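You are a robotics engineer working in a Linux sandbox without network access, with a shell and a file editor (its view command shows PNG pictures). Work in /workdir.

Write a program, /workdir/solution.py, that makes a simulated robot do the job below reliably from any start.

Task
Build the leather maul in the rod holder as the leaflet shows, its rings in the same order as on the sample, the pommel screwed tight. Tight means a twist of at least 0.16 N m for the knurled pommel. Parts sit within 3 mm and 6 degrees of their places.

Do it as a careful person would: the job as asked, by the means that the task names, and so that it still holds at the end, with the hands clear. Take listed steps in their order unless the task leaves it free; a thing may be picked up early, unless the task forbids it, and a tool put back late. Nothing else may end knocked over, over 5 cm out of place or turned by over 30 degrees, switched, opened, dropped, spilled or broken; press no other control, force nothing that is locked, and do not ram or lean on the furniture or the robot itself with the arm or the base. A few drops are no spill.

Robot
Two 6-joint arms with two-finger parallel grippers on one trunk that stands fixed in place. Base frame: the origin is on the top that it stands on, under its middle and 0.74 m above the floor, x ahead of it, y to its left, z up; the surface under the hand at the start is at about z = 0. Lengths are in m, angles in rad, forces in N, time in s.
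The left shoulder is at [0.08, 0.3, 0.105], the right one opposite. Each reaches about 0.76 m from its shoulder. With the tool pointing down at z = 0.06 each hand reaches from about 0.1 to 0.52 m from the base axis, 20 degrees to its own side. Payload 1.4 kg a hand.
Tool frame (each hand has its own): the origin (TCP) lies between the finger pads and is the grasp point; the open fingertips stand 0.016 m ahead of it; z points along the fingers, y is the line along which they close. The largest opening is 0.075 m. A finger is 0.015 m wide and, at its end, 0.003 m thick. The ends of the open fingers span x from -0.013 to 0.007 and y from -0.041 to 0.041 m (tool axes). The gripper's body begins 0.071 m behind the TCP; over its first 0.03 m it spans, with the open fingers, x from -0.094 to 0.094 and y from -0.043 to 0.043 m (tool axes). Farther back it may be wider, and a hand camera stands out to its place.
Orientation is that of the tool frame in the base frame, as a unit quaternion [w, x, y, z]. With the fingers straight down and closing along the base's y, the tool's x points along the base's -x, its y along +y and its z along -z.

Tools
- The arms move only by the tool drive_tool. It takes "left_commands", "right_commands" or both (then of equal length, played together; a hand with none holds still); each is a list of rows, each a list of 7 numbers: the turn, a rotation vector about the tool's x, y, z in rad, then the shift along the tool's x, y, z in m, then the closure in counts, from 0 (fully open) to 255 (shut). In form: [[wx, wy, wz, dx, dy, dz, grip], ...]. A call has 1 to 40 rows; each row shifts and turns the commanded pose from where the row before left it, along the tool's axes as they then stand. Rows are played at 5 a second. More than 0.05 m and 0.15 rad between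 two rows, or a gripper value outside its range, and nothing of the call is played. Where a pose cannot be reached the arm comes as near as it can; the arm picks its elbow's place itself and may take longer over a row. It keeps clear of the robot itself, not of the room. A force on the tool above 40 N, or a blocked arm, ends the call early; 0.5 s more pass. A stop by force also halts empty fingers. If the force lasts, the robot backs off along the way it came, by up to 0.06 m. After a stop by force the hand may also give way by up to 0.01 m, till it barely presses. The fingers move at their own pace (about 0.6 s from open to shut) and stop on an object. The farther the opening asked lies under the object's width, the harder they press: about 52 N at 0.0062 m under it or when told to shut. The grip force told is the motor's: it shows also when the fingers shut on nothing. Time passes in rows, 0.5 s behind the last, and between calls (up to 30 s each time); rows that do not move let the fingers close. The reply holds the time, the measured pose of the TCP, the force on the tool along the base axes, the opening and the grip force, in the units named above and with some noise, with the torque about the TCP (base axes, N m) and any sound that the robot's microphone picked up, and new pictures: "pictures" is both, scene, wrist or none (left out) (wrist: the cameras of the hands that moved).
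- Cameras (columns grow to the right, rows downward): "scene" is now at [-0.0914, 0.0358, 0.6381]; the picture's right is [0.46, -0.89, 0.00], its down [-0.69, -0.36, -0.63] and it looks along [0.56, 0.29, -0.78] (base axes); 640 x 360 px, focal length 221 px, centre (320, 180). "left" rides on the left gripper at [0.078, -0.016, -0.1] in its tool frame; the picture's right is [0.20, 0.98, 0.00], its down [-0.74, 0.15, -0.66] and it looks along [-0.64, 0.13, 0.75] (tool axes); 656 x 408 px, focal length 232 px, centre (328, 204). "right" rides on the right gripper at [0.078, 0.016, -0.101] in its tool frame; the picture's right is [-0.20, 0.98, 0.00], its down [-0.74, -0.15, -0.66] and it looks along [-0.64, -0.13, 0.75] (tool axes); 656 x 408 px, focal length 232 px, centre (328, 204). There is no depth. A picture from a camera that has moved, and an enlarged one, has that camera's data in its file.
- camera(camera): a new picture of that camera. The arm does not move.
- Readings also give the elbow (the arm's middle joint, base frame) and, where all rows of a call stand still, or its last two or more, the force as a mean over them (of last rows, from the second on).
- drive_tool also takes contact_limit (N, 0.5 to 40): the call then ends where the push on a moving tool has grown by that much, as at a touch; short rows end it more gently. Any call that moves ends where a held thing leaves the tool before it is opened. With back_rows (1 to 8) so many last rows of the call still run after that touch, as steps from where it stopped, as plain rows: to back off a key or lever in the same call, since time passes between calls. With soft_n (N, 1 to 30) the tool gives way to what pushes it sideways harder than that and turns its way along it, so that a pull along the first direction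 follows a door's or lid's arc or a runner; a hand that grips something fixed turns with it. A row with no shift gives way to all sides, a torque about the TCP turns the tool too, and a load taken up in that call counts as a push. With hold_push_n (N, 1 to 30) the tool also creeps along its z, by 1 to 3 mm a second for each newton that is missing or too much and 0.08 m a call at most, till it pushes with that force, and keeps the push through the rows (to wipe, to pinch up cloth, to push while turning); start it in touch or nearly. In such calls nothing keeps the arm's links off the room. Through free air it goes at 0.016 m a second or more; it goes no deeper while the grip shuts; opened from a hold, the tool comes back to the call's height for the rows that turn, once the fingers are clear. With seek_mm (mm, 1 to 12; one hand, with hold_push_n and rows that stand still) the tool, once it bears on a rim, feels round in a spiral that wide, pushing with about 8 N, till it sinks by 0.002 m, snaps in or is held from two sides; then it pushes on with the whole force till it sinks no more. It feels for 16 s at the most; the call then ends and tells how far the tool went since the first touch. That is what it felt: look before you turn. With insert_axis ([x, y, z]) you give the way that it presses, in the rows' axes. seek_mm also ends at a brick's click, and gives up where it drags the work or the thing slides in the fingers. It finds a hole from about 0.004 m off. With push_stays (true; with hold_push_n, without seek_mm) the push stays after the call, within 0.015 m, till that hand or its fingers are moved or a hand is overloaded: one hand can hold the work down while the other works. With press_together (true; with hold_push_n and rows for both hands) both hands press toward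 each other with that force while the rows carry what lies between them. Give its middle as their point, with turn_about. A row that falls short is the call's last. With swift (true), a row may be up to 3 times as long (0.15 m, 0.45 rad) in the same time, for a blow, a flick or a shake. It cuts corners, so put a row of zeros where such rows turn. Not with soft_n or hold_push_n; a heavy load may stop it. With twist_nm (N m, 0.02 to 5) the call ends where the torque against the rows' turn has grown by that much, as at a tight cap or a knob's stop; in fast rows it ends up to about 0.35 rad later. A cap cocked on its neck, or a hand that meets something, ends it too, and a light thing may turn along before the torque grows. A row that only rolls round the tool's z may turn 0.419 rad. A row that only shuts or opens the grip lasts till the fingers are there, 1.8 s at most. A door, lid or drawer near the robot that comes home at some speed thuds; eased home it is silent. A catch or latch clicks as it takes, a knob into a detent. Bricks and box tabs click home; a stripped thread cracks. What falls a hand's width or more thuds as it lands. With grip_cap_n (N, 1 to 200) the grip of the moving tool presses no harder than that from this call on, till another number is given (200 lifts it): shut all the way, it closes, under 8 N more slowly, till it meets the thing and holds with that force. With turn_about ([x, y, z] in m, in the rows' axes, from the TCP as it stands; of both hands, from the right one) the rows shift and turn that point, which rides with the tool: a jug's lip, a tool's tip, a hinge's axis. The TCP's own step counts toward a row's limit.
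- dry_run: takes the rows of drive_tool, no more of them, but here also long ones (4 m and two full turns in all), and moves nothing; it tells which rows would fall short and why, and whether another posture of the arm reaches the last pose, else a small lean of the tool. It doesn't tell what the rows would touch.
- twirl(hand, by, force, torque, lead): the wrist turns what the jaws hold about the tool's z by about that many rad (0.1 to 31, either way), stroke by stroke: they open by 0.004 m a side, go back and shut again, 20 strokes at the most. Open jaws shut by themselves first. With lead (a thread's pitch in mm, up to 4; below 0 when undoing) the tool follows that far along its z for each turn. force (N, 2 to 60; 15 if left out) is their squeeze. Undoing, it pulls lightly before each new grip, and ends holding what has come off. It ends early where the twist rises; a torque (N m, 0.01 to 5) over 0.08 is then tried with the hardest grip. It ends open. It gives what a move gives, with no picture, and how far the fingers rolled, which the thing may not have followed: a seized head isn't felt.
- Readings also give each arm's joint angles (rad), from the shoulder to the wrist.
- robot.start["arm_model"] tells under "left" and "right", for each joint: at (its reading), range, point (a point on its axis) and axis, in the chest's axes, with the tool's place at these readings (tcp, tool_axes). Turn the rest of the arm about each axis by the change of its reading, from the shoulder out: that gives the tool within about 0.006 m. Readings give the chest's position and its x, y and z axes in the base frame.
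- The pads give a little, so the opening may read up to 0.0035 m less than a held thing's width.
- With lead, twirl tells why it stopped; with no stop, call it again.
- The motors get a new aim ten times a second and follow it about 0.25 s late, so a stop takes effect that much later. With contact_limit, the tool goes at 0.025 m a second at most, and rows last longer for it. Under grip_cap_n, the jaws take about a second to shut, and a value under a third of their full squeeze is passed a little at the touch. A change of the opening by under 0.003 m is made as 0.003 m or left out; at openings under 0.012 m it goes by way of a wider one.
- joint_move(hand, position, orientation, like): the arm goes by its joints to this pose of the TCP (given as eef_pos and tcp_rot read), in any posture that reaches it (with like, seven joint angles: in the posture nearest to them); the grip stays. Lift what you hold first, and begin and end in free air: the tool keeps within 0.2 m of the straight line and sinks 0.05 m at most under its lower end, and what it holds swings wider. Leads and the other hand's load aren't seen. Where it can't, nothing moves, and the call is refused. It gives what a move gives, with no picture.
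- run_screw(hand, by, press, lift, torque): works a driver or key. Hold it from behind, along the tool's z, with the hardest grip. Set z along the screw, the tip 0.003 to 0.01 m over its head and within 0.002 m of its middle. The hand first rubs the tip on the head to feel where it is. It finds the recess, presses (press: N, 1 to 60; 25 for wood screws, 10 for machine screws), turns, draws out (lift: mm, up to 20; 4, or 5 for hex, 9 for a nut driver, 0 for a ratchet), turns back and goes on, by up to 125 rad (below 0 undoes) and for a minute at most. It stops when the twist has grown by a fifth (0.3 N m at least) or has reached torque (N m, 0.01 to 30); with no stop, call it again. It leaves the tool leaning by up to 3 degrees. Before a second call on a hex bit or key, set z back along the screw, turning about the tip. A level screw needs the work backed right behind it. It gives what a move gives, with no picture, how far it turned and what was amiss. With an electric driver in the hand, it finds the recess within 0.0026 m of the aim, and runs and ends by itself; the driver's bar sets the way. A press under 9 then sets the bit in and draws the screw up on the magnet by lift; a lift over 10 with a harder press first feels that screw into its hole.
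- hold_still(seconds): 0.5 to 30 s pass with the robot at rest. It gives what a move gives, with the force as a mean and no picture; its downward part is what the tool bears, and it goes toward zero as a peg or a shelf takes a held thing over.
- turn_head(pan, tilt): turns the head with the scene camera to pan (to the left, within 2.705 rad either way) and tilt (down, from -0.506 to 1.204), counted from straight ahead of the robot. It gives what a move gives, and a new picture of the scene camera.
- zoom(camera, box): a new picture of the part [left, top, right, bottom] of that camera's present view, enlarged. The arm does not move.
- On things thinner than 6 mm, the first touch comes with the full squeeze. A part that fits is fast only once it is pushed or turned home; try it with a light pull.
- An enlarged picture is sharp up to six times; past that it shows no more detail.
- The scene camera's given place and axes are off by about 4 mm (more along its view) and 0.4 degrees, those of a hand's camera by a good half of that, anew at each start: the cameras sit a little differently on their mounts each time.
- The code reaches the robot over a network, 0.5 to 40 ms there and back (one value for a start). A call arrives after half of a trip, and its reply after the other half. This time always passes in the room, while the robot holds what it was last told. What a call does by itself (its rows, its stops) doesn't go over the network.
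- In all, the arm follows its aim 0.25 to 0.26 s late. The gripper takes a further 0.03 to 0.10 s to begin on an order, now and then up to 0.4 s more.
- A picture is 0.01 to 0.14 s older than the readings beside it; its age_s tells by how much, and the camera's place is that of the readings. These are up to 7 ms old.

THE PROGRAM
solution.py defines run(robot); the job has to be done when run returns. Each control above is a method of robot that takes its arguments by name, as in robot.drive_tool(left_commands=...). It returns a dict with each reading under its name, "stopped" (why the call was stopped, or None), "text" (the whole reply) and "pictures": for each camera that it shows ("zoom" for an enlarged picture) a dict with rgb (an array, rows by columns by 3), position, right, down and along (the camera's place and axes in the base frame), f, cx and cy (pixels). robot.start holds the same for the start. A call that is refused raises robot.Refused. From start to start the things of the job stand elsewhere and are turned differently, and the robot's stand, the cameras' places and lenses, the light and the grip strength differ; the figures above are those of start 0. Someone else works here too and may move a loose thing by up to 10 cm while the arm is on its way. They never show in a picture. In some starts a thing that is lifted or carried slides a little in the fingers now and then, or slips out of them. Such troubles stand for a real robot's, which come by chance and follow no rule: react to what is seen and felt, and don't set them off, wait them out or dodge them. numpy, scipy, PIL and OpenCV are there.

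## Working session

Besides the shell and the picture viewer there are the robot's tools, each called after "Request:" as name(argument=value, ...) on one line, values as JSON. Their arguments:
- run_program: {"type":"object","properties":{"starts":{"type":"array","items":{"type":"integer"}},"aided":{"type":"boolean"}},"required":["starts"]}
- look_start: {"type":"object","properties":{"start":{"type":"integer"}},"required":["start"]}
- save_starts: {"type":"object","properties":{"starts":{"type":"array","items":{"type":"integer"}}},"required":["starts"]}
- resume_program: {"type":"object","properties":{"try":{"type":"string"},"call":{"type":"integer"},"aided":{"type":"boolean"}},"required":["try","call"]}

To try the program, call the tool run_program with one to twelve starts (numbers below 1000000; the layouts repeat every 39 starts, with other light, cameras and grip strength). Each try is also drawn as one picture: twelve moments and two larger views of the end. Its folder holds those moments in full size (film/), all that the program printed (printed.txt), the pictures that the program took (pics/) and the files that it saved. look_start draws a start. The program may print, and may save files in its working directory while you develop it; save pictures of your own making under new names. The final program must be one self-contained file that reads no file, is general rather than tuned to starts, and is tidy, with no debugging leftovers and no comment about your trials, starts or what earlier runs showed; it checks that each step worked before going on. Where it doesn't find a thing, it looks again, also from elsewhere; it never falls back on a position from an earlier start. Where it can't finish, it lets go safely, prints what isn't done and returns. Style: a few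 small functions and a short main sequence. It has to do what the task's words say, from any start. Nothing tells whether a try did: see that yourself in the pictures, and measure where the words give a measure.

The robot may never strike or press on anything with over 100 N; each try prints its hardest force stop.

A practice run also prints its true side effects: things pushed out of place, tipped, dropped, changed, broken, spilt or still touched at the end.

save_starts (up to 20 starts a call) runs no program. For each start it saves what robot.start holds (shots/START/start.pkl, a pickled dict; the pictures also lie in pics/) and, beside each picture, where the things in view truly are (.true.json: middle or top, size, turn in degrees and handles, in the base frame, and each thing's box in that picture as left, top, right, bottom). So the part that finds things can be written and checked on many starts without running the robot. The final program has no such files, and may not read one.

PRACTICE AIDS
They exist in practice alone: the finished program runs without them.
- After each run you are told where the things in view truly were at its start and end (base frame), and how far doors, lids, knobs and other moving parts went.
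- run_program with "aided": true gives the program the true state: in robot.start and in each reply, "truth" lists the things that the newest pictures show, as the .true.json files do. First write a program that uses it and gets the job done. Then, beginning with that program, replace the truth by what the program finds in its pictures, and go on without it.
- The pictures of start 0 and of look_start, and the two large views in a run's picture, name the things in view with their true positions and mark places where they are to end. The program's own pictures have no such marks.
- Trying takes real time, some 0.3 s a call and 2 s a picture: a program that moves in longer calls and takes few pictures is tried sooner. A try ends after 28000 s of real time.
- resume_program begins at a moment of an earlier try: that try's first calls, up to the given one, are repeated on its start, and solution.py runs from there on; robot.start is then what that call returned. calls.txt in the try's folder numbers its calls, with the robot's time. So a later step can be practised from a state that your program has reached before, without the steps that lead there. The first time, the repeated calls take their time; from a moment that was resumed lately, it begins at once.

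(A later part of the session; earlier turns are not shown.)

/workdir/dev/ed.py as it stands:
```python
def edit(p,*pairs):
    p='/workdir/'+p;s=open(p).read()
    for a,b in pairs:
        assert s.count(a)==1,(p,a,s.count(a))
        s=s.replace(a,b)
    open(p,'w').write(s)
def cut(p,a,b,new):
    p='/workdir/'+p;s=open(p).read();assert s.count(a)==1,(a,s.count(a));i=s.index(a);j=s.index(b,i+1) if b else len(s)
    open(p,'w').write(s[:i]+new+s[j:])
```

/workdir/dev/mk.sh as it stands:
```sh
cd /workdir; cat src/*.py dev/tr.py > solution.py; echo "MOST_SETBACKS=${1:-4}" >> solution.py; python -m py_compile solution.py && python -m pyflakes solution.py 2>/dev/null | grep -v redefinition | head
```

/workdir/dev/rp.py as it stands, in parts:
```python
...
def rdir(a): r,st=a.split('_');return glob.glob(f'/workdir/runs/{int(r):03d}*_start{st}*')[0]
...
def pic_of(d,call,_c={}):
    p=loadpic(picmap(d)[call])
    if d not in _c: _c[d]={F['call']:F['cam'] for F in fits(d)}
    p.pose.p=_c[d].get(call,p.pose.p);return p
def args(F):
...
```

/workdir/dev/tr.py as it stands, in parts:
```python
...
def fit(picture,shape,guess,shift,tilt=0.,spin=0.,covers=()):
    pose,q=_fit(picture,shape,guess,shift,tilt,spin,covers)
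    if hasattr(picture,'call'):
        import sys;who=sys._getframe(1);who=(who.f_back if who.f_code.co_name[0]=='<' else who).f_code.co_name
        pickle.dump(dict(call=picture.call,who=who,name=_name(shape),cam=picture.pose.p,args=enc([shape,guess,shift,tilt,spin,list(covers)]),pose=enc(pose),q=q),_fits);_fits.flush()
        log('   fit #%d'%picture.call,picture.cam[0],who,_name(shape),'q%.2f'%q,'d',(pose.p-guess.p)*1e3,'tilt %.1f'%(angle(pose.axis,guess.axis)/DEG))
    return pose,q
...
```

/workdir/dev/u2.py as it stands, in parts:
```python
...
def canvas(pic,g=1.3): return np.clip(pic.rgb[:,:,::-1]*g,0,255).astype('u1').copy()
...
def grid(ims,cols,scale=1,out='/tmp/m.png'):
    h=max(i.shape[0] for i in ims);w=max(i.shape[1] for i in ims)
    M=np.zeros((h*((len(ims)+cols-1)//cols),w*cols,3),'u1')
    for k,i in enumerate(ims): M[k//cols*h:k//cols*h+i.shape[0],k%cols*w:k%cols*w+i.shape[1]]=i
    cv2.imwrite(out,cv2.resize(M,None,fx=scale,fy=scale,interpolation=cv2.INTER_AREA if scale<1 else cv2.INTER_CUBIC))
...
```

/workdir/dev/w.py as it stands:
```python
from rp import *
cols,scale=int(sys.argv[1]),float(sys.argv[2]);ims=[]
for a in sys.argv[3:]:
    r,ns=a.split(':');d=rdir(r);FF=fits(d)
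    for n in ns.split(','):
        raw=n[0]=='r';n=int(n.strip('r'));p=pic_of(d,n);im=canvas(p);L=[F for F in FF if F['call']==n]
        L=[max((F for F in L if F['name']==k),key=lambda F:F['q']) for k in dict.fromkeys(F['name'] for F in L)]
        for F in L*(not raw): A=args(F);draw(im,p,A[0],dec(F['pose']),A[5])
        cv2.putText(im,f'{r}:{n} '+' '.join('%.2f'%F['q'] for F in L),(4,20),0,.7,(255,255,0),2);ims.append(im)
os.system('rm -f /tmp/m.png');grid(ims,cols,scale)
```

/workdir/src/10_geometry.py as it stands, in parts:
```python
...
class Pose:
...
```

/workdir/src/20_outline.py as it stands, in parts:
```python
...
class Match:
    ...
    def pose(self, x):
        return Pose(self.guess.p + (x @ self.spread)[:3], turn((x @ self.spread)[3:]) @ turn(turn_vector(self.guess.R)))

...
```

Request:
run_program(starts=[157,159,168,169,170,172,187,191])

```text
start 157: the program ran to its end; ended at 1412 s after 1099 calls; force stops 0; side effects: none; picture: runs/040_start157/film.png
truly, at the start (base frame, m): rod holder middle [0.31, -0.143, 0.016], turned -90.0 degrees; maul rod middle [0.181, 0.225, 0.114], turned 19.0 degrees; rawhide disc middle [0.437, 0.228, 0.015], turned 137.0 degrees; rawhide disc middle [0.121, 0.087, 0.008], turned -174.0 degrees; rawhide disc middle [0.254, 0.002, 0.017], turned -90.0 degrees; rawhide disc middle [0.329, 0.137, 0.017], turned -90.0 degrees; rawhide disc middle [0.329, 0.047, 0.017], turned -90.0 degrees; brass collar middle [0.309, 0.226, 0.012], turned -179.0 degrees; leather ring middle [0.34, -0.318, 0.014], turned 16.0 degrees; leather ring middle [0.343, -0.551, 0.005], turned 160.0 degrees; leather ring middle [0.15, -0.197, 0.005], turned -155.0 degrees; leather ring middle [0.452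, -0.113, 0.005], turned 27.0 degrees; leather ring middle [0.232, -0.567, 0.005], turned -178.0 degrees; leather ring middle [0.213, -0.278, 0.011], turned 31.0 degrees; leather ring middle [0.354, -0.474, 0.014], turned 65.0 degrees; leather ring middle [0.391, -0.401, 0.014], turned -102.0 degrees
truly, at the end (base frame, m): rod holder middle [0.31, -0.143, 0.016], turned -90.0 degrees; rawhide disc middle [0.31, -0.143, 0.109], turned 58.0 degrees; rawhide disc middle [0.31, -0.142, 0.093], turned 106.0 degrees; rawhide disc middle [0.31, -0.143, 0.061], turned -126.0 degrees; rawhide disc middle [0.31, -0.143, 0.077], turned -129.0 degrees; rawhide disc middle [0.31, -0.143, 0.045], turned -110.0 degrees; brass collar middle [0.31, -0.143, 0.121], turned 49.0 degrees; leather ring middle [0.31, -0.143, 0.204], turned 53.0 degrees; leather ring middle [0.31, -0.143, 0.214], turned -113.0 degrees; leather ring middle [0.31, -0.143, 0.225], turned 179.0 degrees; leather ring middle [0.31, -0.143, 0.193], turned 8.0 degrees; leather ring middle [0.31, -0.143, 0.172], turned -85.0 degrees; leather ring middle [0.31, -0.143, 0.183], turned -24.0 degrees; leather ring middle [0.31, -0.143, 0.162], turned 51.0 degrees; leather ring middle [0.31, -0.143, 0.152], turned 123.0 degrees; leather ring middle [0.31, -0.143, 0.141], turned -51.0 degrees
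Setback: the rawhide disc is not where it was.
The maul is built and its pommel is tight.

start 159: the program ran to its end; ended at 5064 s after 3894 calls; force stops 0; side effects: none; picture: runs/040_start159/film.png
truly, at the start (base frame, m): rod holder middle [0.31, 0.107, 0.016], turned -90.0 degrees; maul rod middle [0.563, 0.344, 0.018], turned 70.0 degrees; rawhide disc middle [0.273, 0.397, 0.017], turned -166.0 degrees; rawhide disc middle [0.432, 0.566, 0.008], turned -136.0 degrees; rawhide disc middle [0.418, -0.005, 0.017], turned -20.0 degrees; rawhide disc middle [0.321, 0.564, 0.008], turned 133.0 degrees; rawhide disc middle [0.329, 0.297, 0.017], turned -90.0 degrees; brass collar middle [0.547, 0.564, 0.005], turned -162.0 degrees; leather ring middle [0.306, -0.169, 0.014], turned -102.0 degrees; leather ring middle [0.249, -0.312, 0.005], turned -57.0 degrees; leather ring middle [0.414, -0.184, 0.014], turned 20.0 degrees; leather ring middle [0.506, -0.223, 0.005], turned -120.0 degrees; leather ring middle [0.122, 0.109, 0.005], turned 93.0 degrees; leather ring middle [0.317, -0.097, 0.014], turned 108.0 degrees; leather ring middle [0.294, 0.006, 0.012], turned 6.0 degrees; leather ring middle [0.256, -0.247, 0.014], turned -43.0 degrees
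truly, at the end (base frame, m): rod holder middle [0.31, 0.107, 0.016], turned -90.0 degrees; maul rod middle [0.31, 0.107, 0.135], turned -34.0 degrees; rawhide disc middle [0.31, 0.107, 0.109], turned 108.0 degrees; rawhide disc middle [0.31, 0.107, 0.061], turned 145.0 degrees; rawhide disc middle [0.309, 0.107, 0.077], turned -71.0 degrees; rawhide disc middle [0.31, 0.107, 0.045], turned 68.0 degrees; rawhide disc middle [0.309, 0.107, 0.093], turned -146.0 degrees; brass collar middle [0.31, 0.107, 0.121], turned 172.0 degrees; leather ring middle [0.31, 0.107, 0.131], turned -98.0 degrees; leather ring middle [0.31, 0.107, 0.214], turned -43.0 degrees; leather ring middle [0.31, 0.107, 0.204], turned 28.0 degrees; leather ring middle [0.31, 0.107, 0.162], turned -99.0 degrees; leather ring middle [0.31, 0.107, 0.183], turned 85.0 degrees; leather ring middle [0.31, 0.107, 0.172], turned 111.0 degrees; leather ring middle [0.31, 0.107, 0.193], turned -17.0 degrees; leather ring middle [0.31, 0.107, 0.225], turned -19.0 degrees
Setback: the brass collar is not where it was.
Setback: the pommel does not come tight.
Setback: the pommel does not come tight.
Setback: the pommel does not come tight.
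Setback: the pommel does not come tight.
Setback: the pommel does not come tight.
Setback: the pommel does not come tight.
Not done: 19 of 19 parts are in place, and the pommel is not tight.

start 168: the program did not end by itself; ended at 6514 s after 4083 calls; force stops 0; side effects: ml nut is still touched; picture: runs/040_start168/film.png
truly, at the start (base frame, m): rod holder middle [0.31, 0.157, 0.016], turned -90.0 degrees; maul rod middle [0.357, 0.568, 0.114], turned -78.0 degrees; rawhide disc middle [0.327, 0.454, 0.017], turned 1.0 degrees; rawhide disc middle [0.254, 0.302, 0.017], turned -90.0 degrees; rawhide disc middle [0.419, 0.374, 0.017], turned -166.0 degrees; rawhide disc middle [0.329, 0.347, 0.017], turned -90.0 degrees; brass collar middle [0.273, 0.573, 0.005], turned 4.0 degrees; leather ring middle [0.11, 0.097, 0.005], turned 110.0 degrees; leather ring middle [0.149, 0.022, 0.005], turned -93.0 degrees; leather ring middle [0.252, -0.127, 0.014], turned -25.0 degrees; leather ring middle [0.33, -0.131, 0.014], turned 127.0 degrees; leather ring middle [0.286, -0.271, 0.005], turned 29.0 degrees; leather ring middle [0.407, -0.047, 0.014], turned 132.0 degrees; leather ring middle [0.182, -0.059, 0.005], turned 178.0 degrees; leather ring middle [0.45, 0.121, 0.005], turned -86.0 degrees; leather ring middle [0.489, -0.151, 0.005], turned -73.0 degrees
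truly, at the end (base frame, m): rod holder middle [0.31, 0.157, 0.016], turned -90.0 degrees; maul rod middle [0.309, 0.168, 0.137], turned -92.0 degrees; rawhide disc middle [0.31, 0.165, 0.111], turned 150.0 degrees; rawhide disc middle [0.31, 0.161, 0.063], turned -60.0 degrees; rawhide disc middle [0.31, 0.164, 0.095], turned -148.0 degrees; rawhide disc middle [0.31, 0.159, 0.047], turned 120.0 degrees; rawhide disc middle [0.31, 0.163, 0.079], turned -138.0 degrees; brass collar middle [0.31, 0.166, 0.123], turned -102.0 degrees; leather ring middle [0.31, 0.17, 0.153], turned 107.0 degrees; leather ring middle [0.31, 0.169, 0.143], turned -43.0 degrees; leather ring middle [0.309, 0.168, 0.133], turned 12.0 degrees; leather ring middle [0.31, 0.17, 0.164], turned 161.0 degrees; leather ring middle [0.31, 0.173, 0.185], turned 54.0 degrees; leather ring middle [0.31, 0.172, 0.174], turned 139.0 degrees; leather ring middle [0.31, 0.174, 0.195], turned -151.0 degrees; leather ring middle [0.309, 0.174, 0.205], turned -66.0 degrees
Setback: the pommel does not come tight.
Setback: the pommel does not come tight.
Setback: the pommel does not come tight.
Setback: the pommel does not come tight.
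Setback: the pommel does not come tight.
Setback: the pommel does not come tight.

start 169: the program ran to its end; ended at 1432 s after 1073 calls; force stops 0; side effects: none; picture: runs/040_start169/film.png
truly, at the start (base frame, m): rod holder middle [0.31, 0.157, 0.016], turned -90.0 degrees; maul rod middle [0.241, 0.576, 0.114], turned 16.0 degrees; rawhide disc middle [0.367, 0.585, 0.008], turned -77.0 degrees; rawhide disc middle [0.434, 0.42, 0.017], turned -118.0 degrees; rawhide disc middle [0.254, 0.302, 0.017], turned -90.0 degrees; rawhide disc middle [0.329, 0.347, 0.017], turned -90.0 degrees; brass collar middle [0.546, 0.645, 0.005], turned -144.0 degrees; leather ring middle [0.156, -0.093, 0.005], turned -162.0 degrees; leather ring middle [0.425, -0.142, 0.014], turned 9.0 degrees; leather ring middle [0.224, 0.045, 0.012], turned 154.0 degrees; leather ring middle [0.268, -0.032, 0.014], turned -74.0 degrees; leather ring middle [0.145, -0.182, 0.005], turned -124.0 degrees; leather ring middle [0.44, -0.064, 0.014], turned 38.0 degrees; leather ring middle [0.275, -0.263, 0.005], turned -9.0 degrees; leather ring middle [0.378, -0.054, 0.014], turned 89.0 degrees; leather ring middle [0.411, 0.036, 0.014], turned -85.0 degrees
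truly, at the end (base frame, m): rod holder middle [0.31, 0.157, 0.016], turned -90.0 degrees; rawhide disc middle [0.31, 0.157, 0.045], turned -107.0 degrees; rawhide disc middle [0.31, 0.157, 0.061], turned -117.0 degrees; rawhide disc middle [0.31, 0.157, 0.093], turned -151.0 degrees; rawhide disc middle [0.31, 0.156, 0.109], turned 69.0 degrees; rawhide disc middle [0.31, 0.157, 0.077], turned -145.0 degrees; brass collar middle [0.31, 0.157, 0.121], turned 157.0 degrees; leather ring middle [0.31, 0.157, 0.204], turned -120.0 degrees; leather ring middle [0.31, 0.157, 0.141], turned 23.0 degrees; leather ring middle [0.31, 0.157, 0.225], turned 96.0 degrees; leather ring middle [0.31, 0.157, 0.162], turned -49.0 degrees; leather ring middle [0.31, 0.157, 0.183], turned -64.0 degrees; leather ring middle [0.31, 0.157, 0.172], turned 47.0 degrees; leather ring middle [0.31, 0.157, 0.193], turned 26.0 degrees; leather ring middle [0.31, 0.157, 0.131], turned 120.0 degrees; leather ring middle [0.31, 0.157, 0.214], turned -100.0 degrees
Setback: the washer under the pommel cannot be made out.
The maul is built and its pommel is tight.

start 170: the program ran to its end; ended at 1107 s after 990 calls; force stops 0; side effects: none; picture: runs/040_start170/film.png
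truly, at the start (base frame, m): rod holder middle [0.31, -0.043, 0.016], turned -90.0 degrees; maul rod middle [0.47, 0.336, 0.114], turned 108.0 degrees; rawhide disc middle [0.361, 0.439, 0.008], turned 44.0 degrees; rawhide disc middle [0.143, 0.158, 0.008], turned 42.0 degrees; rawhide disc middle [0.254, 0.102, 0.017], turned -90.0 degrees; rawhide disc middle [0.333, 0.266, 0.017], turned -94.0 degrees; rawhide disc middle [0.329, 0.147, 0.017], turned -90.0 degrees; brass collar middle [0.435, 0.184, 0.014], turned 147.0 degrees; leather ring middle [0.453, -0.038, 0.005], turned -27.0 degrees; leather ring middle [0.446, -0.184, 0.012], turned 111.0 degrees; leather ring middle [0.435, -0.317, 0.014], turned 122.0 degrees; leather ring middle [0.425, -0.398, 0.014], turned -122.0 degrees; leather ring middle [0.232, -0.139, 0.011], turned 160.0 degrees; leather ring middle [0.155, -0.138, 0.005], turned -73.0 degrees; leather ring middle [0.317, -0.142, 0.012], turned -62.0 degrees; leather ring middle [0.147, -0.305, 0.005], turned 117.0 degrees
truly, at the end (base frame, m): rod holder middle [0.31, -0.043, 0.016], turned -90.0 degrees; maul rod middle [0.31, -0.043, 0.135], turned 89.0 degrees; rawhide disc middle [0.309, -0.043, 0.109], turned -104.0 degrees; rawhide disc middle [0.31, -0.042, 0.093], turned -31.0 degrees; rawhide disc middle [0.311, -0.043, 0.045], turned -124.0 degrees; rawhide disc middle [0.31, -0.042, 0.077], turned -128.0 degrees; rawhide disc middle [0.311, -0.043, 0.061], turned -105.0 degrees; brass collar middle [0.309, -0.043, 0.121], turned 115.0 degrees; leather ring middle [0.311, -0.043, 0.152], turned -49.0 degrees; leather ring middle [0.311, -0.043, 0.141], turned 126.0 degrees; leather ring middle [0.31, -0.042, 0.131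], turned 146.0 degrees; leather ring middle [0.311, -0.043, 0.162], turned -86.0 degrees; leather ring middle [0.31, -0.043, 0.172], turned 146.0 degrees; leather ring middle [0.31, -0.043, 0.183], turned -58.0 degrees; leather ring middle [0.31, -0.043, 0.193], turned -141.0 degrees; leather ring middle [0.31, -0.042, 0.225], turned 103.0 degrees
Setback: the rawhide disc is not where it was.
Setback: the leather ring is not in the fingers.
Setback: the pommel is not where it was.
Setback: the pommel is not where it was.
Setback: the pommel is not where it was.
Setback: the pommel is not where it was.
Setback: the pommel is not where it was.
Not done: 18 of 19 parts are in place, and the pommel is not tight.

start 172: the program ran to its end; ended at 3906 s after 3003 calls; force stops 0; side effects: none; picture: runs/040_start172/film.png
truly, at the start (base frame, m): rod holder middle [0.26, 0.207, 0.016], turned -90.0 degrees; maul rod middle [0.315, 0.591, 0.114], turned 79.0 degrees; rawhide disc middle [0.163, 0.468, 0.015], turned 172.0 degrees; rawhide disc middle [0.461, 0.62, 0.008], turned 76.0 degrees; rawhide disc middle [0.204, 0.352, 0.017], turned -90.0 degrees; rawhide disc middle [0.279, 0.487, 0.017], turned -90.0 degrees; rawhide disc middle [0.279, 0.397, 0.017], turned -90.0 degrees; brass collar middle [0.417, 0.453, 0.005], turned 83.0 degrees; leather ring middle [0.373, 0.085, 0.014], turned 9.0 degrees; leather ring middle [0.42, 0.184, 0.005], turned 25.0 degrees; leather ring middle [0.263, -0.21, 0.005], turned -65.0 degrees; leather ring middle [0.284, -0.12, 0.014], turned -55.0 degrees; leather ring middle [0.385, 0.028, 0.014], turned -4.0 degrees; leather ring middle [0.207, 0.07, 0.014], turned -74.0 degrees; leather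 ring middle [0.433, -0.09, 0.005], turned 88.0 degrees; leather ring middle [0.205, 0.011, 0.014], turned 120.0 degrees
truly, at the end (base frame, m): rod holder middle [0.26, 0.207, 0.016], turned -90.0 degrees; rawhide disc middle [0.26, 0.207, 0.093], turned 14.0 degrees; rawhide disc middle [0.259, 0.207, 0.045], turned -15.0 degrees; rawhide disc middle [0.26, 0.207, 0.109], turned 161.0 degrees; rawhide disc middle [0.259, 0.207, 0.061], turned 146.0 degrees; rawhide disc middle [0.259, 0.207, 0.077], turned 121.0 degrees; brass collar middle [0.26, 0.207, 0.121], turned 46.0 degrees; leather ring middle [0.259, 0.207, 0.204], turned -15.0 degrees; leather ring middle [0.259, 0.207, 0.141], turned 47.0 degrees; leather ring middle [0.259, 0.207, 0.225], turned -59.0 degrees; leather ring middle [0.259, 0.207, 0.162], turned -34.0 degrees; leather ring middle [0.26, 0.207, 0.172], turned -2.0 degrees; leather ring middle [0.259, 0.207, 0.183], turned -57.0 degrees; leather ring middle [0.259, 0.207, 0.193], turned 97.0 degrees; leather ring middle [0.26, 0.207, 0.152], turned 157.0 degrees; leather ring middle [0.259, 0.207, 0.214], turned -86.0 degrees
Setback: the rawhide disc is not where it was.
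Setback: the rawhide disc is not in the fingers.
Setback: the pommel is not in the fingers.
Setback: the pommel does not come tight.
Setback: the pommel is not in the fingers.
Setback: the pommel does not come tight.
Setback: the pommel does not come tight.
Not done: 19 of 19 parts are in place, and the pommel is not tight.

start 187: the program ran to its end; ended at 709 s after 248 calls; force stops 0; side effects: none; picture: runs/040_start187/film.png
truly, at the start (base frame, m): rod holder middle [0.31, 0.207, 0.016], turned -90.0 degrees; maul rod middle [0.573, 0.555, 0.035], turned -79.0 degrees; rawhide disc middle [0.232, 0.512, 0.017], turned -99.0 degrees; rawhide disc middle [0.454, 0.684, 0.008], turned 41.0 degrees; rawhide disc middle [0.254, 0.352, 0.017], turned -90.0 degrees; rawhide disc middle [0.254, 0.432, 0.017], turned -78.0 degrees; rawhide disc middle [0.329, 0.397, 0.017], turned -90.0 degrees; leather ring middle [0.16, -0.006, 0.005], turned -131.0 degrees; leather ring middle [0.164, 0.148, 0.005], turned 4.0 degrees; leather ring middle [0.126, -0.085, 0.005], turned -164.0 degrees; leather ring middle [0.444, 0.085, 0.013], turned -72.0 degrees; leather ring middle [0.334, -0.211, 0.005], turned 107.0 degrees; leather ring middle [0.499, -0.084, 0.005], turned -169.0 degrees; leather ring middle [0.443, -0.033, 0.013], turned -91.0 degrees; leather ring middle [0.165, 0.07, 0.005], turned 78.0 degrees; leather ring middle [0.272, -0.098, 0.014], turned 109.0 degrees
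truly, at the end (base frame, m): rod holder middle [0.31, 0.207, 0.016], turned -90.0 degrees; maul rod middle [0.573, 0.555, 0.035], turned -79.0 degrees; rawhide disc middle [0.232, 0.512, 0.017], turned -99.0 degrees; rawhide disc middle [0.454, 0.684, 0.008], turned 41.0 degrees; rawhide disc middle [0.254, 0.352, 0.017], turned -90.0 degrees; rawhide disc middle [0.254, 0.432, 0.017], turned -78.0 degrees; rawhide disc middle [0.329, 0.397, 0.017], turned -90.0 degrees; brass collar middle [0.134, 0.403, 0.005], turned -38.0 degrees; leather ring middle [0.16, -0.006, 0.005], turned -131.0 degrees; leather ring middle [0.164, 0.148, 0.005], turned 4.0 degrees; leather ring middle [0.126, -0.085, 0.005], turned -164.0 degrees; leather ring middle [0.444, 0.085, 0.013], turned -72.0 degrees; leather ring middle [0.334, -0.211, 0.005], turned 107.0 degrees; leather ring middle [0.499, -0.084, 0.005], turned -169.0 degrees; leather ring middle [0.443, -0.033, 0.013], turned -91.0 degrees; leather ring middle [0.165, 0.07, 0.005], turned 78.0 degrees
Setback: the rod is out of reach.
Setback: the rod is out of reach.
Setback: the rod is out of reach.
Setback: the rod is not where it was.
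Setback: the rod is out of reach.
Setback: the rod is not where it was.
Setback: no rod of the right kind is in sight.
Not done: 0 of 19 parts are in place, and the pommel is not tight.

start 191: the program ran to its end; ended at 1058 s after 790 calls; force stops 0; side effects: none; picture: runs/040_start191/film.png
truly, at the start (base frame, m): rod holder middle [0.31, 0.207, 0.016], turned -90.0 degrees; maul rod middle [0.544, 0.421, 0.017], turned 55.0 degrees; rawhide disc middle [0.104, 0.564, 0.008], turned -140.0 degrees; rawhide disc middle [0.254, 0.352, 0.017], turned -90.0 degrees; rawhide disc middle [0.366, 0.697, 0.008], turned 1.0 degrees; rawhide disc middle [0.329, 0.397, 0.017], turned -90.0 degrees; brass collar middle [0.333, 0.494, 0.014], turned -160.0 degrees; leather ring middle [0.506, -0.206, 0.005], turned -148.0 degrees; leather ring middle [0.37, 0.066, 0.014], turned -63.0 degrees; leather ring middle [0.155, 0.097, 0.005], turned -96.0 degrees; leather ring middle [0.38, -0.132, 0.014], turned -144.0 degrees; leather ring middle [0.466, 0.14, 0.005], turned 63.0 degrees; leather ring middle [0.288, -0.214, 0.005], turned -80.0 degrees; leather ring middle [0.145, 0.001, 0.005], turned -68.0 degrees; leather ring middle [0.181, -0.063, 0.005], turned -158.0 degrees; leather ring middle [0.297, -0.047, 0.014], turned 124.0 degrees
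truly, at the end (base frame, m): rod holder middle [0.31, 0.207, 0.016], turned -90.0 degrees; maul rod middle [0.31, 0.207, 0.135], turned 28.0 degrees; rawhide disc middle [0.31, 0.207, 0.077], turned 113.0 degrees; rawhide disc middle [0.31, 0.207, 0.093], turned -157.0 degrees; rawhide disc middle [0.31, 0.206, 0.109], turned -146.0 degrees; rawhide disc middle [0.31, 0.207, 0.045], turned -42.0 degrees; rawhide disc middle [0.31, 0.207, 0.061], turned -97.0 degrees; brass collar middle [0.31, 0.207, 0.121], turned 178.0 degrees; leather ring middle [0.31, 0.207, 0.225], turned -49.0 degrees; leather ring middle [0.31, 0.207, 0.214], turned -48.0 degrees; leather ring middle [0.31, 0.207, 0.152], turned -84.0 degrees; leather ring middle [0.31, 0.207, 0.162], turned -100.0 degrees; leather ring middle [0.31, 0.206, 0.172], turned 125.0 degrees; leather ring middle [0.31, 0.207, 0.183], turned -41.0 degrees; leather ring middle [0.31, 0.207, 0.193], turned -8.0 degrees; leather ring middle [0.31, 0.207, 0.204], turned -143.0 degrees
Setback: stopped in row 6 (left hand): the held thing left the tool; the commanded pose is now the measured one.
Setback: a pose is out of reach.
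Setback: the washer under the pommel cannot be made out.
Setback: the washer under the pommel cannot be made out.
Setback: the washer under the pommel cannot be made out.
Setback: the washer under the pommel cannot be made out.
Setback: the washer under the pommel cannot be made out.
Not done: 19 of 19 parts are in place, and the pommel is not tight.
```

```bash
cd /workdir; cat dev/sum.sh dev/lg.sh; for s in 157 159 168 169 170 172 191; do echo "== $s"; grep -E "^STEP (18|tight)|^END" runs/040_start$s/log.txt | head -4; done
```

```text
# one line per run: steps, troubles
for d in /workdir/runs/$(printf %03d $1)_*; do n=${d##*start}; echo "== $n (L$((n%39))) $(tail -1 $d/log.txt | sed 's/END //')"; awk '/^STEP/{s=$2} /^TROUBLE|REFUSED/&&!/torque grew/{ $1="";printf "%s:%s |", s, substr($0,1,60)} /^RESULT/{print} /Error/{print}' $d/log.txt | sed 's/cannot be made out/?/g; s/leather //g; s/rawhide //g; s/ the / /g; s/stopped in //g; s/  */ /g'; done | grep -v '^$' | sed 's/|==/|\n==/g'
# lg.sh run_start from to : log lines between two calls
d=$(ls -d /workdir/runs/$(printf %03d ${1%_*})_*start${1#*_}*|head -1); awk -v a=$2 -v b=$3 '{if(match($0,/#[0-9]+/)) n=substr($0,RSTART+1,RLENGTH-1)+0} n>=a&&n<=b' $d/log.txt | grep -vE "^    [a-z]+ \[" | sed 's/  */ /g; s/\[ /[/g; s/ \]/]/g; s/,//g' | cut -c1-${4:-110}
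== 157
STEP 18 pommel None #846 sim 977 real 1601
STEP tighten #890 sim 1022 real 1687
END #1099 sim 1412 real 3262
== 159
STEP 18 pommel None #803 sim 1014 real 1547
STEP tighten #864 sim 1103 real 1675
STEP tighten #1358 sim 1871 real 5014
STEP tighten #1858 sim 2506 real 7664
== 168
STEP 18 pommel None #693 sim 829 real 1270
STEP tighten #757 sim 922 real 1429
STEP tighten #1246 sim 1787 real 5389
STEP tighten #1755 sim 2559 real 8829
== 169
STEP 18 pommel None #801 sim 948 real 1480
STEP tighten #851 sim 1007 real 1594
STEP tighten #863 sim 1028 real 1613
END #1073 sim 1432 real 3473
== 170
STEP 18 pommel None #914 sim 1004 real 1572
STEP 18 pommel None #935 sim 1029 real 1600
STEP 18 pommel None #952 sim 1052 real 1626
STEP 18 pommel None #969 sim 1070 real 1649
== 172
STEP 18 pommel None #851 sim 1015 real 1672
STEP tighten #886 sim 1052 real 1745
STEP tighten #1076 sim 1433 real 3247
STEP tighten #1596 sim 2095 real 5966
== 191
STEP 18 pommel None #706 sim 922 real 1385
STEP tighten #736 sim 958 real 1463
STEP tighten #746 sim 976 real 1480
STEP tighten #755 sim 992 real 1495
```

```bash
cd /workdir && for s in 157 159 168 169 172; do echo "== $s"; awk '/^STEP tighten/{n++} n==1' runs/040_start$s/log.txt | grep -E "look #|turn #|NOTE|TROUBLE" | awk '/look #/{printf "%s ",$4} /turn #/{printf "%s|",($3=="True"?"R":"")} /NOTE/{printf "\n%s\n",substr($0,1,230)} /TROUBLE/{print; }' | cut -c1-900 | head -14; done
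```

```text
== 157
10.94 9.75 10.39 10.03 10.31 |10.10 |9.69 |9.52 |9.09 |8.72 |8.34 |8.04 |7.70 |7.06 |6.91 |6.24 |5.88 |5.64 |5.63 |5.33 |5.12 |4.79 |4.35 |4.22 |3.86 |3.58 |3.16 |2.94 |2.44 |3.39 |3.11 |2.84 |2.51 |
  NOTE #1084 drive_tool ['stopped in row 5 (right hand): the torque grew by the amount asked; the commanded pose is now the measured one'] [0.01, 0.02, -0.04] [0.1, -0.03, -0.15]
TROUBLE #1085 stopped in row 5 (right hand): the torque grew by the amount asked; the commanded pose is now the measured one
2.22 R|
  NOTE #1092 drive_tool ['stopped in row 3 (right hand): the torque grew by the amount asked; the commanded pose is now the measured one'] [-0.01, -0.03, -0.02] [-0.01, 0.01, -0.09]
TROUBLE #1093 stopped in row 3 (right hand): the torque grew by the amount asked; the commanded pose is now the measured one
1.40 R|
== 159
11.18 11.79 11.60 11.51 11.05 |10.66 |10.31 |9.75 |9.28 |8.97 |8.52 |8.09 |7.64 |7.15 |6.73 |6.43 |5.87 |5.44 |5.01 |4.66 |4.10 |3.70 |3.37 |2.97 |
  NOTE #999 drive_tool ['stopped in row 19 (right hand): the torque grew by the amount asked; the commanded pose is now the measured one'] [0.02, 0.01, -0.05] [0.02, 0.1, -0.16]
TROUBLE #1000 stopped in row 19 (right hand): the torque grew by the amount asked; the commanded pose is now the measured one
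2.66 R|
  NOTE #1007 drive_tool ['stopped in row 4 (right hand): the torque grew by the amount asked; the commanded pose is now the measured one'] [-0.01, 0.02, -0.01] [0.1, 0.03, -0.13]
TROUBLE #1008 stopped in row 4 (right hand): the torque grew by the amount asked; the commanded pose is now the measured one
2.60 R|
  NOTE #1015 drive_tool ['stopped in row 4 (right hand): the torque grew by the amount asked; the commanded pose is now the measured one'] [-0.05, -0.01, 0.03] [0.06, 0.03, -0.17]
TROUBLE #1016 stopped in row 4 (right hand): the torque grew by the amount asked; the commanded pose is now the measured one
2.60 R|
  NOTE #1022 drive_tool ['stopped in row 4 (right hand): the torque grew by the amount asked; the commanded pose is now the measured one'] [-0.01, -0.01, 0.02] [0.07, 0.05, -0.18]
TROUBLE #1023 stopped in row 4 (right hand): the torque grew by the amount asked; the commanded pose is now the measured one
2.62 R|
  NOTE #1029 drive_tool ['stopped in row 4 (right hand): the torque grew by the amount asked; the commanded pose is now the measured one'] [0.03, 0.03, 0.01] [0.09, 0.02, -0.14]
== 168
10.60 10.57 11.04 11.00 10.69 |10.18 |9.95 |9.53 |9.19 |8.81 |8.45 |7.91 |7.52 |7.20 |6.75 |6.53 |6.15 |5.80 |5.29 |4.95 |4.77 |4.26 |3.83 |3.47 |3.07 |2.76 |2.27 |1.91 |
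  NOTE #918 drive_tool ['stopped in row 4 (left hand): the torque grew by the amount asked; the commanded pose is now the measured one'] [0.11, 0.03, -0.14] [0.02, -0.02, -0.01]
TROUBLE #919 stopped in row 4 (left hand): the torque grew by the amount asked; the commanded pose is now the measured one
1.79 R|
  NOTE #926 drive_tool ['stopped in row 16 (left hand): the held thing left the tool; the commanded pose is now the measured one']
TROUBLE #927 stopped in row 16 (left hand): the held thing left the tool; the commanded pose is now the measured one
1.85 |
  NOTE #933 drive_tool ['stopped in row 4 (left hand): the torque grew by the amount asked; the commanded pose is now the measured one'] [0.1, 0.11, -0.08] [0.02, 0.01, 0.0]
TROUBLE #934 stopped in row 4 (left hand): the torque grew by the amount asked; the commanded pose is now the measured one
1.92 R|
  NOTE #941 drive_tool ['stopped in row 15 (left hand): the held thing left the tool; the commanded pose is now the measured one']
TROUBLE #942 stopped in row 15 (left hand): the held thing left the tool; the commanded pose is now the measured one
1.84 |
  NOTE #949 drive_tool ['stopped in row 5 (left hand): the torque grew by the amount asked; the commanded pose is now the measured one'] [0.15, 0.05, -0.08] [0.01, 0.01, 0.0]
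== 169
10.87 10.23 10.50 TROUBLE #859 the washer under the pommel cannot be made out
== 172
11.27 11.79 11.92 11.13 11.20 |10.86 |10.44 |10.23 |9.89 |9.57 |9.08 |8.93 |8.52 |8.11 |7.71 |7.43 |6.97 |6.74 |6.33 |5.99 |5.63 |5.29 |4.87 |4.62 |4.37 |4.04 |3.58 |3.38 |2.89 |2.68 |
  NOTE #1057 drive_tool ['stopped in row 9 (right hand): the torque grew by the amount asked; the commanded pose is now the measured one'] [0.01, 0.0, -0.02] [0.16, 0.06, -0.11]
TROUBLE #1058 stopped in row 9 (right hand): the torque grew by the amount asked; the commanded pose is now the measured one
2.37 R|
  NOTE #1065 drive_tool ['stopped in row 4 (right hand): the torque grew by the amount asked; the commanded pose is now the measured one'] [-0.02, 0.01, -0.01] [0.12, 0.03, -0.16]
TROUBLE #1066 stopped in row 4 (right hand): the torque grew by the amount asked; the commanded pose is now the measured one
2.34 R|TROUBLE #1072 the pommel is not in the fingers
```

```bash
cd /workdir/dev; sh lg.sh 40_159 1000 1012 150; sh lg.sh 40_191 736 747 150;  sh lg.sh 40_169 851 860 150; grep "look washer\|look ?" ../runs/040_start168/log.txt | sed -n 33,35p
```

```text
TROUBLE #1000 stopped in row 19 (right hand): the torque grew by the amount asked; the commanded pose is now the measured one
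 jaws #1001 0.0617
 glide #1002 [-4.93 2.5 -0.35] [-3.7 -1.2 -2.4] [-0.03 -0.07 -0.15]
 fit #1003 r look pommel q0.62 d [0.49 -0.19 -0.78] tilt 0.0
 fit #1003 r look ? q0.56 d [0.48 -0.79 0.33] tilt 1.2
 look #1003 gap 2.66 [316.92 103.58 251.25] [-4.57 2.6 -0.97]
 turn #1003 True
 nudge #1005 [-1.05 1.74 -0.27]
 jaws #1006 0.0347
 NOTE #1007 drive_tool ['stopped in row 4 (right hand): the torque grew by the amount asked; the commanded pose is now the measured one'] [-0.01 0.02 
TROUBLE #1008 stopped in row 4 (right hand): the torque grew by the amount asked; the commanded pose is now the measured one
 jaws #1009 0.062
 glide #1010 [-2.66 2.32 2.13] [-4.5 -2.6 -2.7] [-0.03 -0.08 -0.07]
 fit #1011 r look pommel q0.62 d [-0.09 -0.13 0.08] tilt 0.0
 fit #1011 r look ? q0.53 d [0.43 -0.27 0.05] tilt 0.5
 look #1011 gap 2.60 [316.8 103.58 251.4] [-2.77 2.31 2.28]
 turn #1011 True
 fit #736 s landed pommel q0.47 d [0.32 -0.62 0.3] tilt 0.0
 landed #736 True
STEP tighten #736 sim 958 real 1463
 travel #737 left [303.93 209.84 300.66] [-1.76 -1.98 4.49]
 fit #738 l look pommel q0.70 d [6.03 -6.77 5.3] tilt 0.0
 fit #738 l look ? q0.55 d [-0.46 0.19 -4.65] tilt 2.1
 look #738 gap 10.66 [308.82 201.26 255.5] [4.89 -8.59 -45.15]
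 glide #739 [-0.84 0.5 -0.26] [-0.3 -0.5 -0.3] [0.01 0.02 0.04]
 fit #740 l look pommel q0.51 d [2.3 -1.81 0.98] tilt 0.0
 fit #740 l look ? q0.38 d [0.39 1.37 -0.71] tilt 2.5
 look #740 gap 11.27 [310.97 200.18 256.22] [1.31 -0.58 0.46]
 glide #741 [-0.89 0.9 -2.1] [1.0 -1.0 0.3] [0.01 -0.03 -0.05]
 fit #742 l look pommel q0.42 d [3.87 5.33 -0.43] tilt 0.0
 fit #742 l look ? q0.31 d [-0.27 2.21 -0.22] tilt 1.4
TROUBLE #742 the washer under the pommel cannot be made out
PRINT Setback: the washer under the pommel cannot be made out.
 glide #743 [-2.44 0.1 2.02] [1.0 -0.1 0.5] [0.0 0.02 -0.01]
 travel #744 left [299.97 252.92 591.8] [1.48 -3.3 0.9]
 travel #745 right [314.62 -258.09 580.76] [4.91 -0.2 -4.53]
 fit #746 s landed pommel q0.46 d [0.32 -0.63 0.33] tilt 0.0
 landed #746 True
STEP tighten #746 sim 976 real 1480
 travel #747 left [304.64 208.03 302.08] [-2.48 -0.17 3.06]
 fit #851 s landed pommel q0.57 d [-0.44 1.15 2.39] tilt 0.0
 landed #851 True
STEP tighten #851 sim 1007 real 1594
 travel #852 left [313.74 164.06 301.93] [-0.54 -3.07 3.23]
 fit #853 l look pommel q0.73 d [2.63 -4.58 6.12] tilt 0.0
 fit #853 l look ? q0.80 d [-0.44 0.57 -4.85] tilt 3.2
 look #853 gap 10.87 [316.6 155.85 256.53] [2.86 -8.21 -45.39]
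 glide #854 [1.88 -0.1 2.6] [-0.8 -1.1 -2.0] [-0.03 0.04 0.06]
 fit #855 l look pommel q0.58 d [0.66 0.39 1.23] tilt 0.0
 fit #855 l look ? q0.49 d [-0.34 1.66 0.67] tilt 2.0
 look #855 gap 10.23 [316.74 156.53 257.62] [2.01 0.58 3.69]
 glide #856 [0.52 0.75 -0.83] [1.8 -0.4 1.0] [0.0 0.01 -0.09]
 fit #857 l look pommel q0.54 d [1.87 3.24 1.31] tilt 0.0
 fit #857 l look ? q0.54 d [-1.18 0.12 -0.25] tilt 0.5
 look #857 gap 10.50 [315.97 157.39 258.93] [2.47 4.1 0.49]
 glide #858 [0.65 0.93 4.55] [-0.1 1.3 -2.9] [-0.01 0.07 -0.1]
 fit #859 l look pommel q0.52 d [3.74 6.51 0.21] tilt 0.0
 fit #859 l look ? q0.34 d [-0.48 -0.8 -1.] tilt 2.9
TROUBLE #859 the washer under the pommel cannot be made out
PRINT Setback: the washer under the pommel cannot be made out.
 glide #860 [1.03 -1.25 2.72] [-0.2 1.9 -3.6] [-0.06 0.03 -0.03]
   fit #953 l look ? q0.59 d [-1.95 -1.34  0.08] tilt 0.4
   fit #960 l look ? q0.55 d [-2.03 -1.01 -0.12] tilt 0.6
   fit #967 l look ? q0.56 d [-2.07 -1.88  0.13] tilt 0.7
```

```bash
cd /workdir/dev && python w.py 3 .8 40_159:865,866,r1011,1011 40_168:r953,953 40_191:738,742 40_169:859 2>&1 | tail -3; ls /tmp/m.png || python w.py 3 .8 40_159:866,r1011,1011 40_168:r953,953 40_191:738,742 40_169:857,859
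```

```text
    p=loadpic(picmap(d)[call])
              ~~~~~~~~~^^^^^^
KeyError: 865
/tmp/m.png
```

View /tmp/m.png

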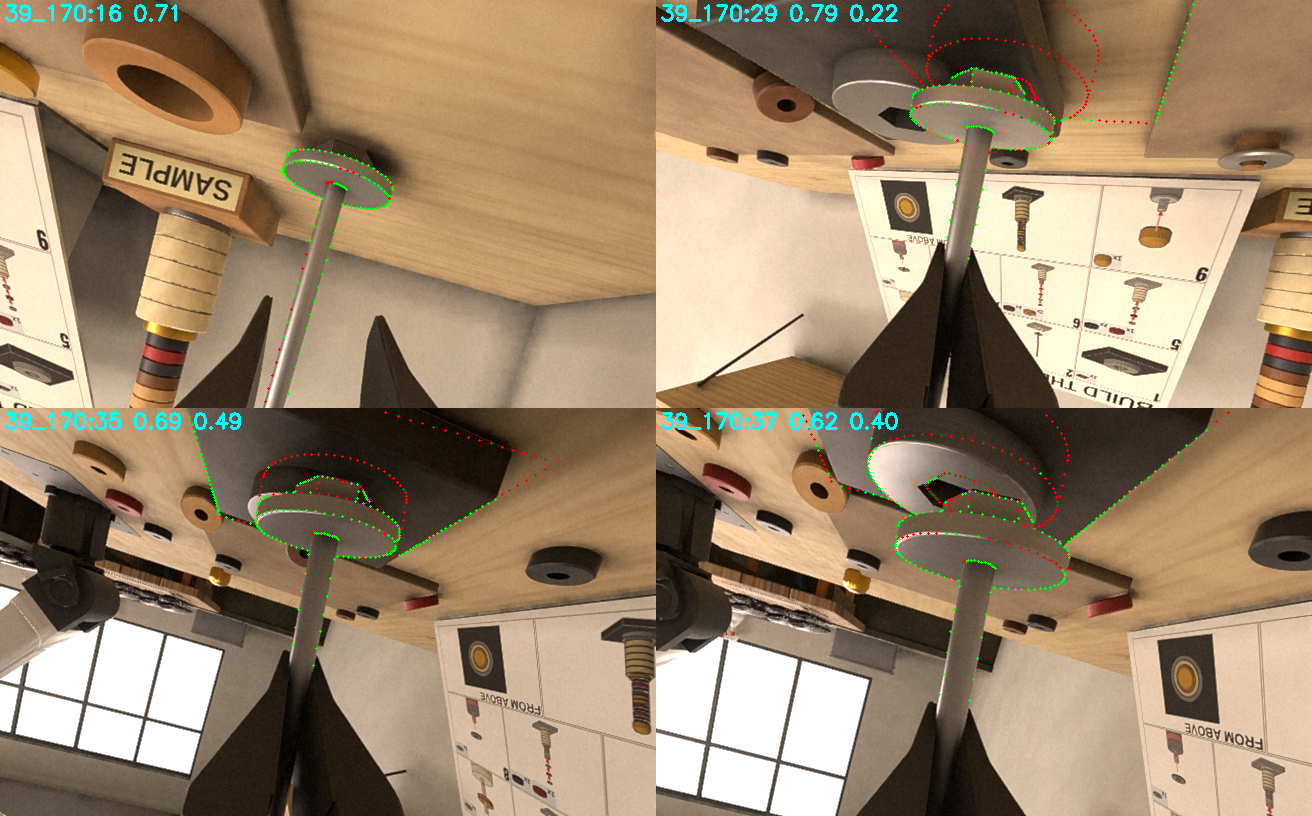

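```bash
cd /workdir/dev && rm -f /tmp/m.png; python w.py 3 .8 40_159:866,r1011,1011 40_191:738,r742,742 40_169:857,r859,859 2>&1 | tail -3
```

```text
    p=loadpic(picmap(d)[call])
              ~~~~~~~~~^^^^^^
KeyError: 866
```

View /tmp/m.png

```text
The path /tmp/m.png does not exist. Please provide a valid path.
```

```bash
cd /workdir/runs; for s in 157 159 168 169 172 191; do echo $s $(ls 040_start$s/pics/*.png | wc -l) $(grep -c zoom 040_start$s/calls.txt); done; ls 040_start159/pics | sort -n | sed -n '1,8p;$p'; ls 040_start191/pics | sort -n | sed -n '1,12p;$p'; du -sh /workdir/runs; df -h /workdir | tail -1; cat 040_start191/pics/$(ls 040_start191/pics | sort -n | grep json | tail -1)
```

```text
157 308 303
159 729 724
168 732 728
169 307 302
172 616 610
191 273 267
000_left.json
000_left.png
000_right.json
000_right.png
000_scene.json
000_scene.png
007_scene.json
007_scene.png
3973_zoom.png
000_left.json
000_left.png
000_right.json
000_right.png
000_scene.json
000_scene.png
007_scene.json
007_scene.png
008_zoom.json
008_zoom.png
009_zoom.json
009_zoom.png
837_zoom.png
3.8G	/workdir/runs
/dev/vda        252G  5.5G   76G   7% /
{"position": [0.1888, 0.2341, 0.2607], "right": [0.1901, 0.9689, -0.1589], "down": [0.0476, 0.1525, 0.9871], "along": [0.9807, -0.1952, -0.0172], "f": 695.5, "cx": 311.8, "cy": 336.0, "age_s": 0.1}
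```

```bash
cd /workdir/dev && sh lg.sh 40_159 864 875 120 | grep fit | head -3; python w.py 3 .8 40_159:r1011,1011,999 2>&1 | tail -1;  python w.py 3 .8 40_159:r1011,1011 40_168:953 40_191:738,r742,742 40_169:857,r859,859 2>&1 | tail -3
```

```text
 fit #864 s landed pommel q0.62 d [-0.18 0.67 3.8] tilt 0.0
 fit #867 r look pommel q0.60 d [10.85 -7.11 14.32] tilt 0.0
 fit #867 r look ? q0.59 d [-1.53 1.03 -5.15] tilt 1.0
KeyError: 999
```

View /tmp/m.png

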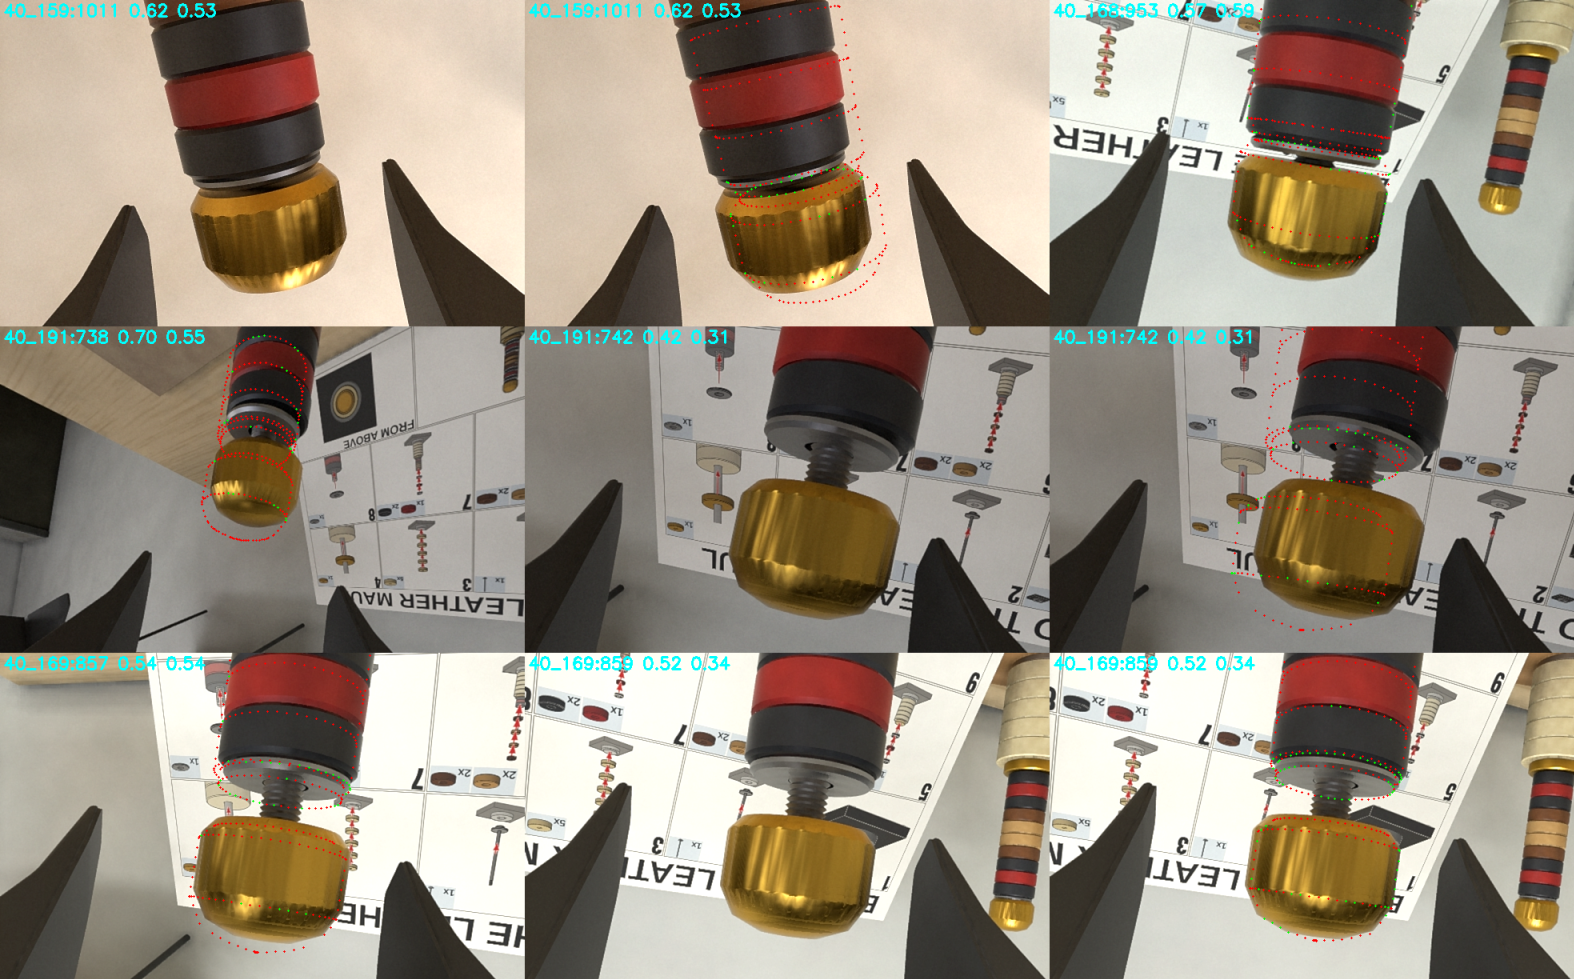

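```bash
cd /workdir/dev && python - <<'E'
from ed import *
edit('dev/tr.py',("cam=picture.pose.p,","cam=(picture.pose.p,picture.pose.R),"))
edit('dev/rp.py',("    p.pose.p=_c[d].get(call,p.pose.p);return p","    c=_c[d].get(call,p.pose.p);p.pose=Pose(*c) if isinstance(c,tuple) else Pose(c,p.pose.R);return p"))
from rp import *
ims=[]
for a,n,(x,y) in(('40_168',953,(570,235)),('40_169',859,(610,320)),('40_168',953,(330,200)),('40_159',1011,(330,230))):
    im=canvas(pic_of(rdir(a),n),1.1);r=45 if x>500 else 110;ims.append(cv2.resize(im[y-r:y+r,x-r:x+r],(400,400),interpolation=cv2.INTER_CUBIC))
grid(ims,4)
E
ls ../runs/040_start159/film | tail -4
```

```text
08_3121s.png
09_3642s.png
10_4476s.png
11_5064s.png
```

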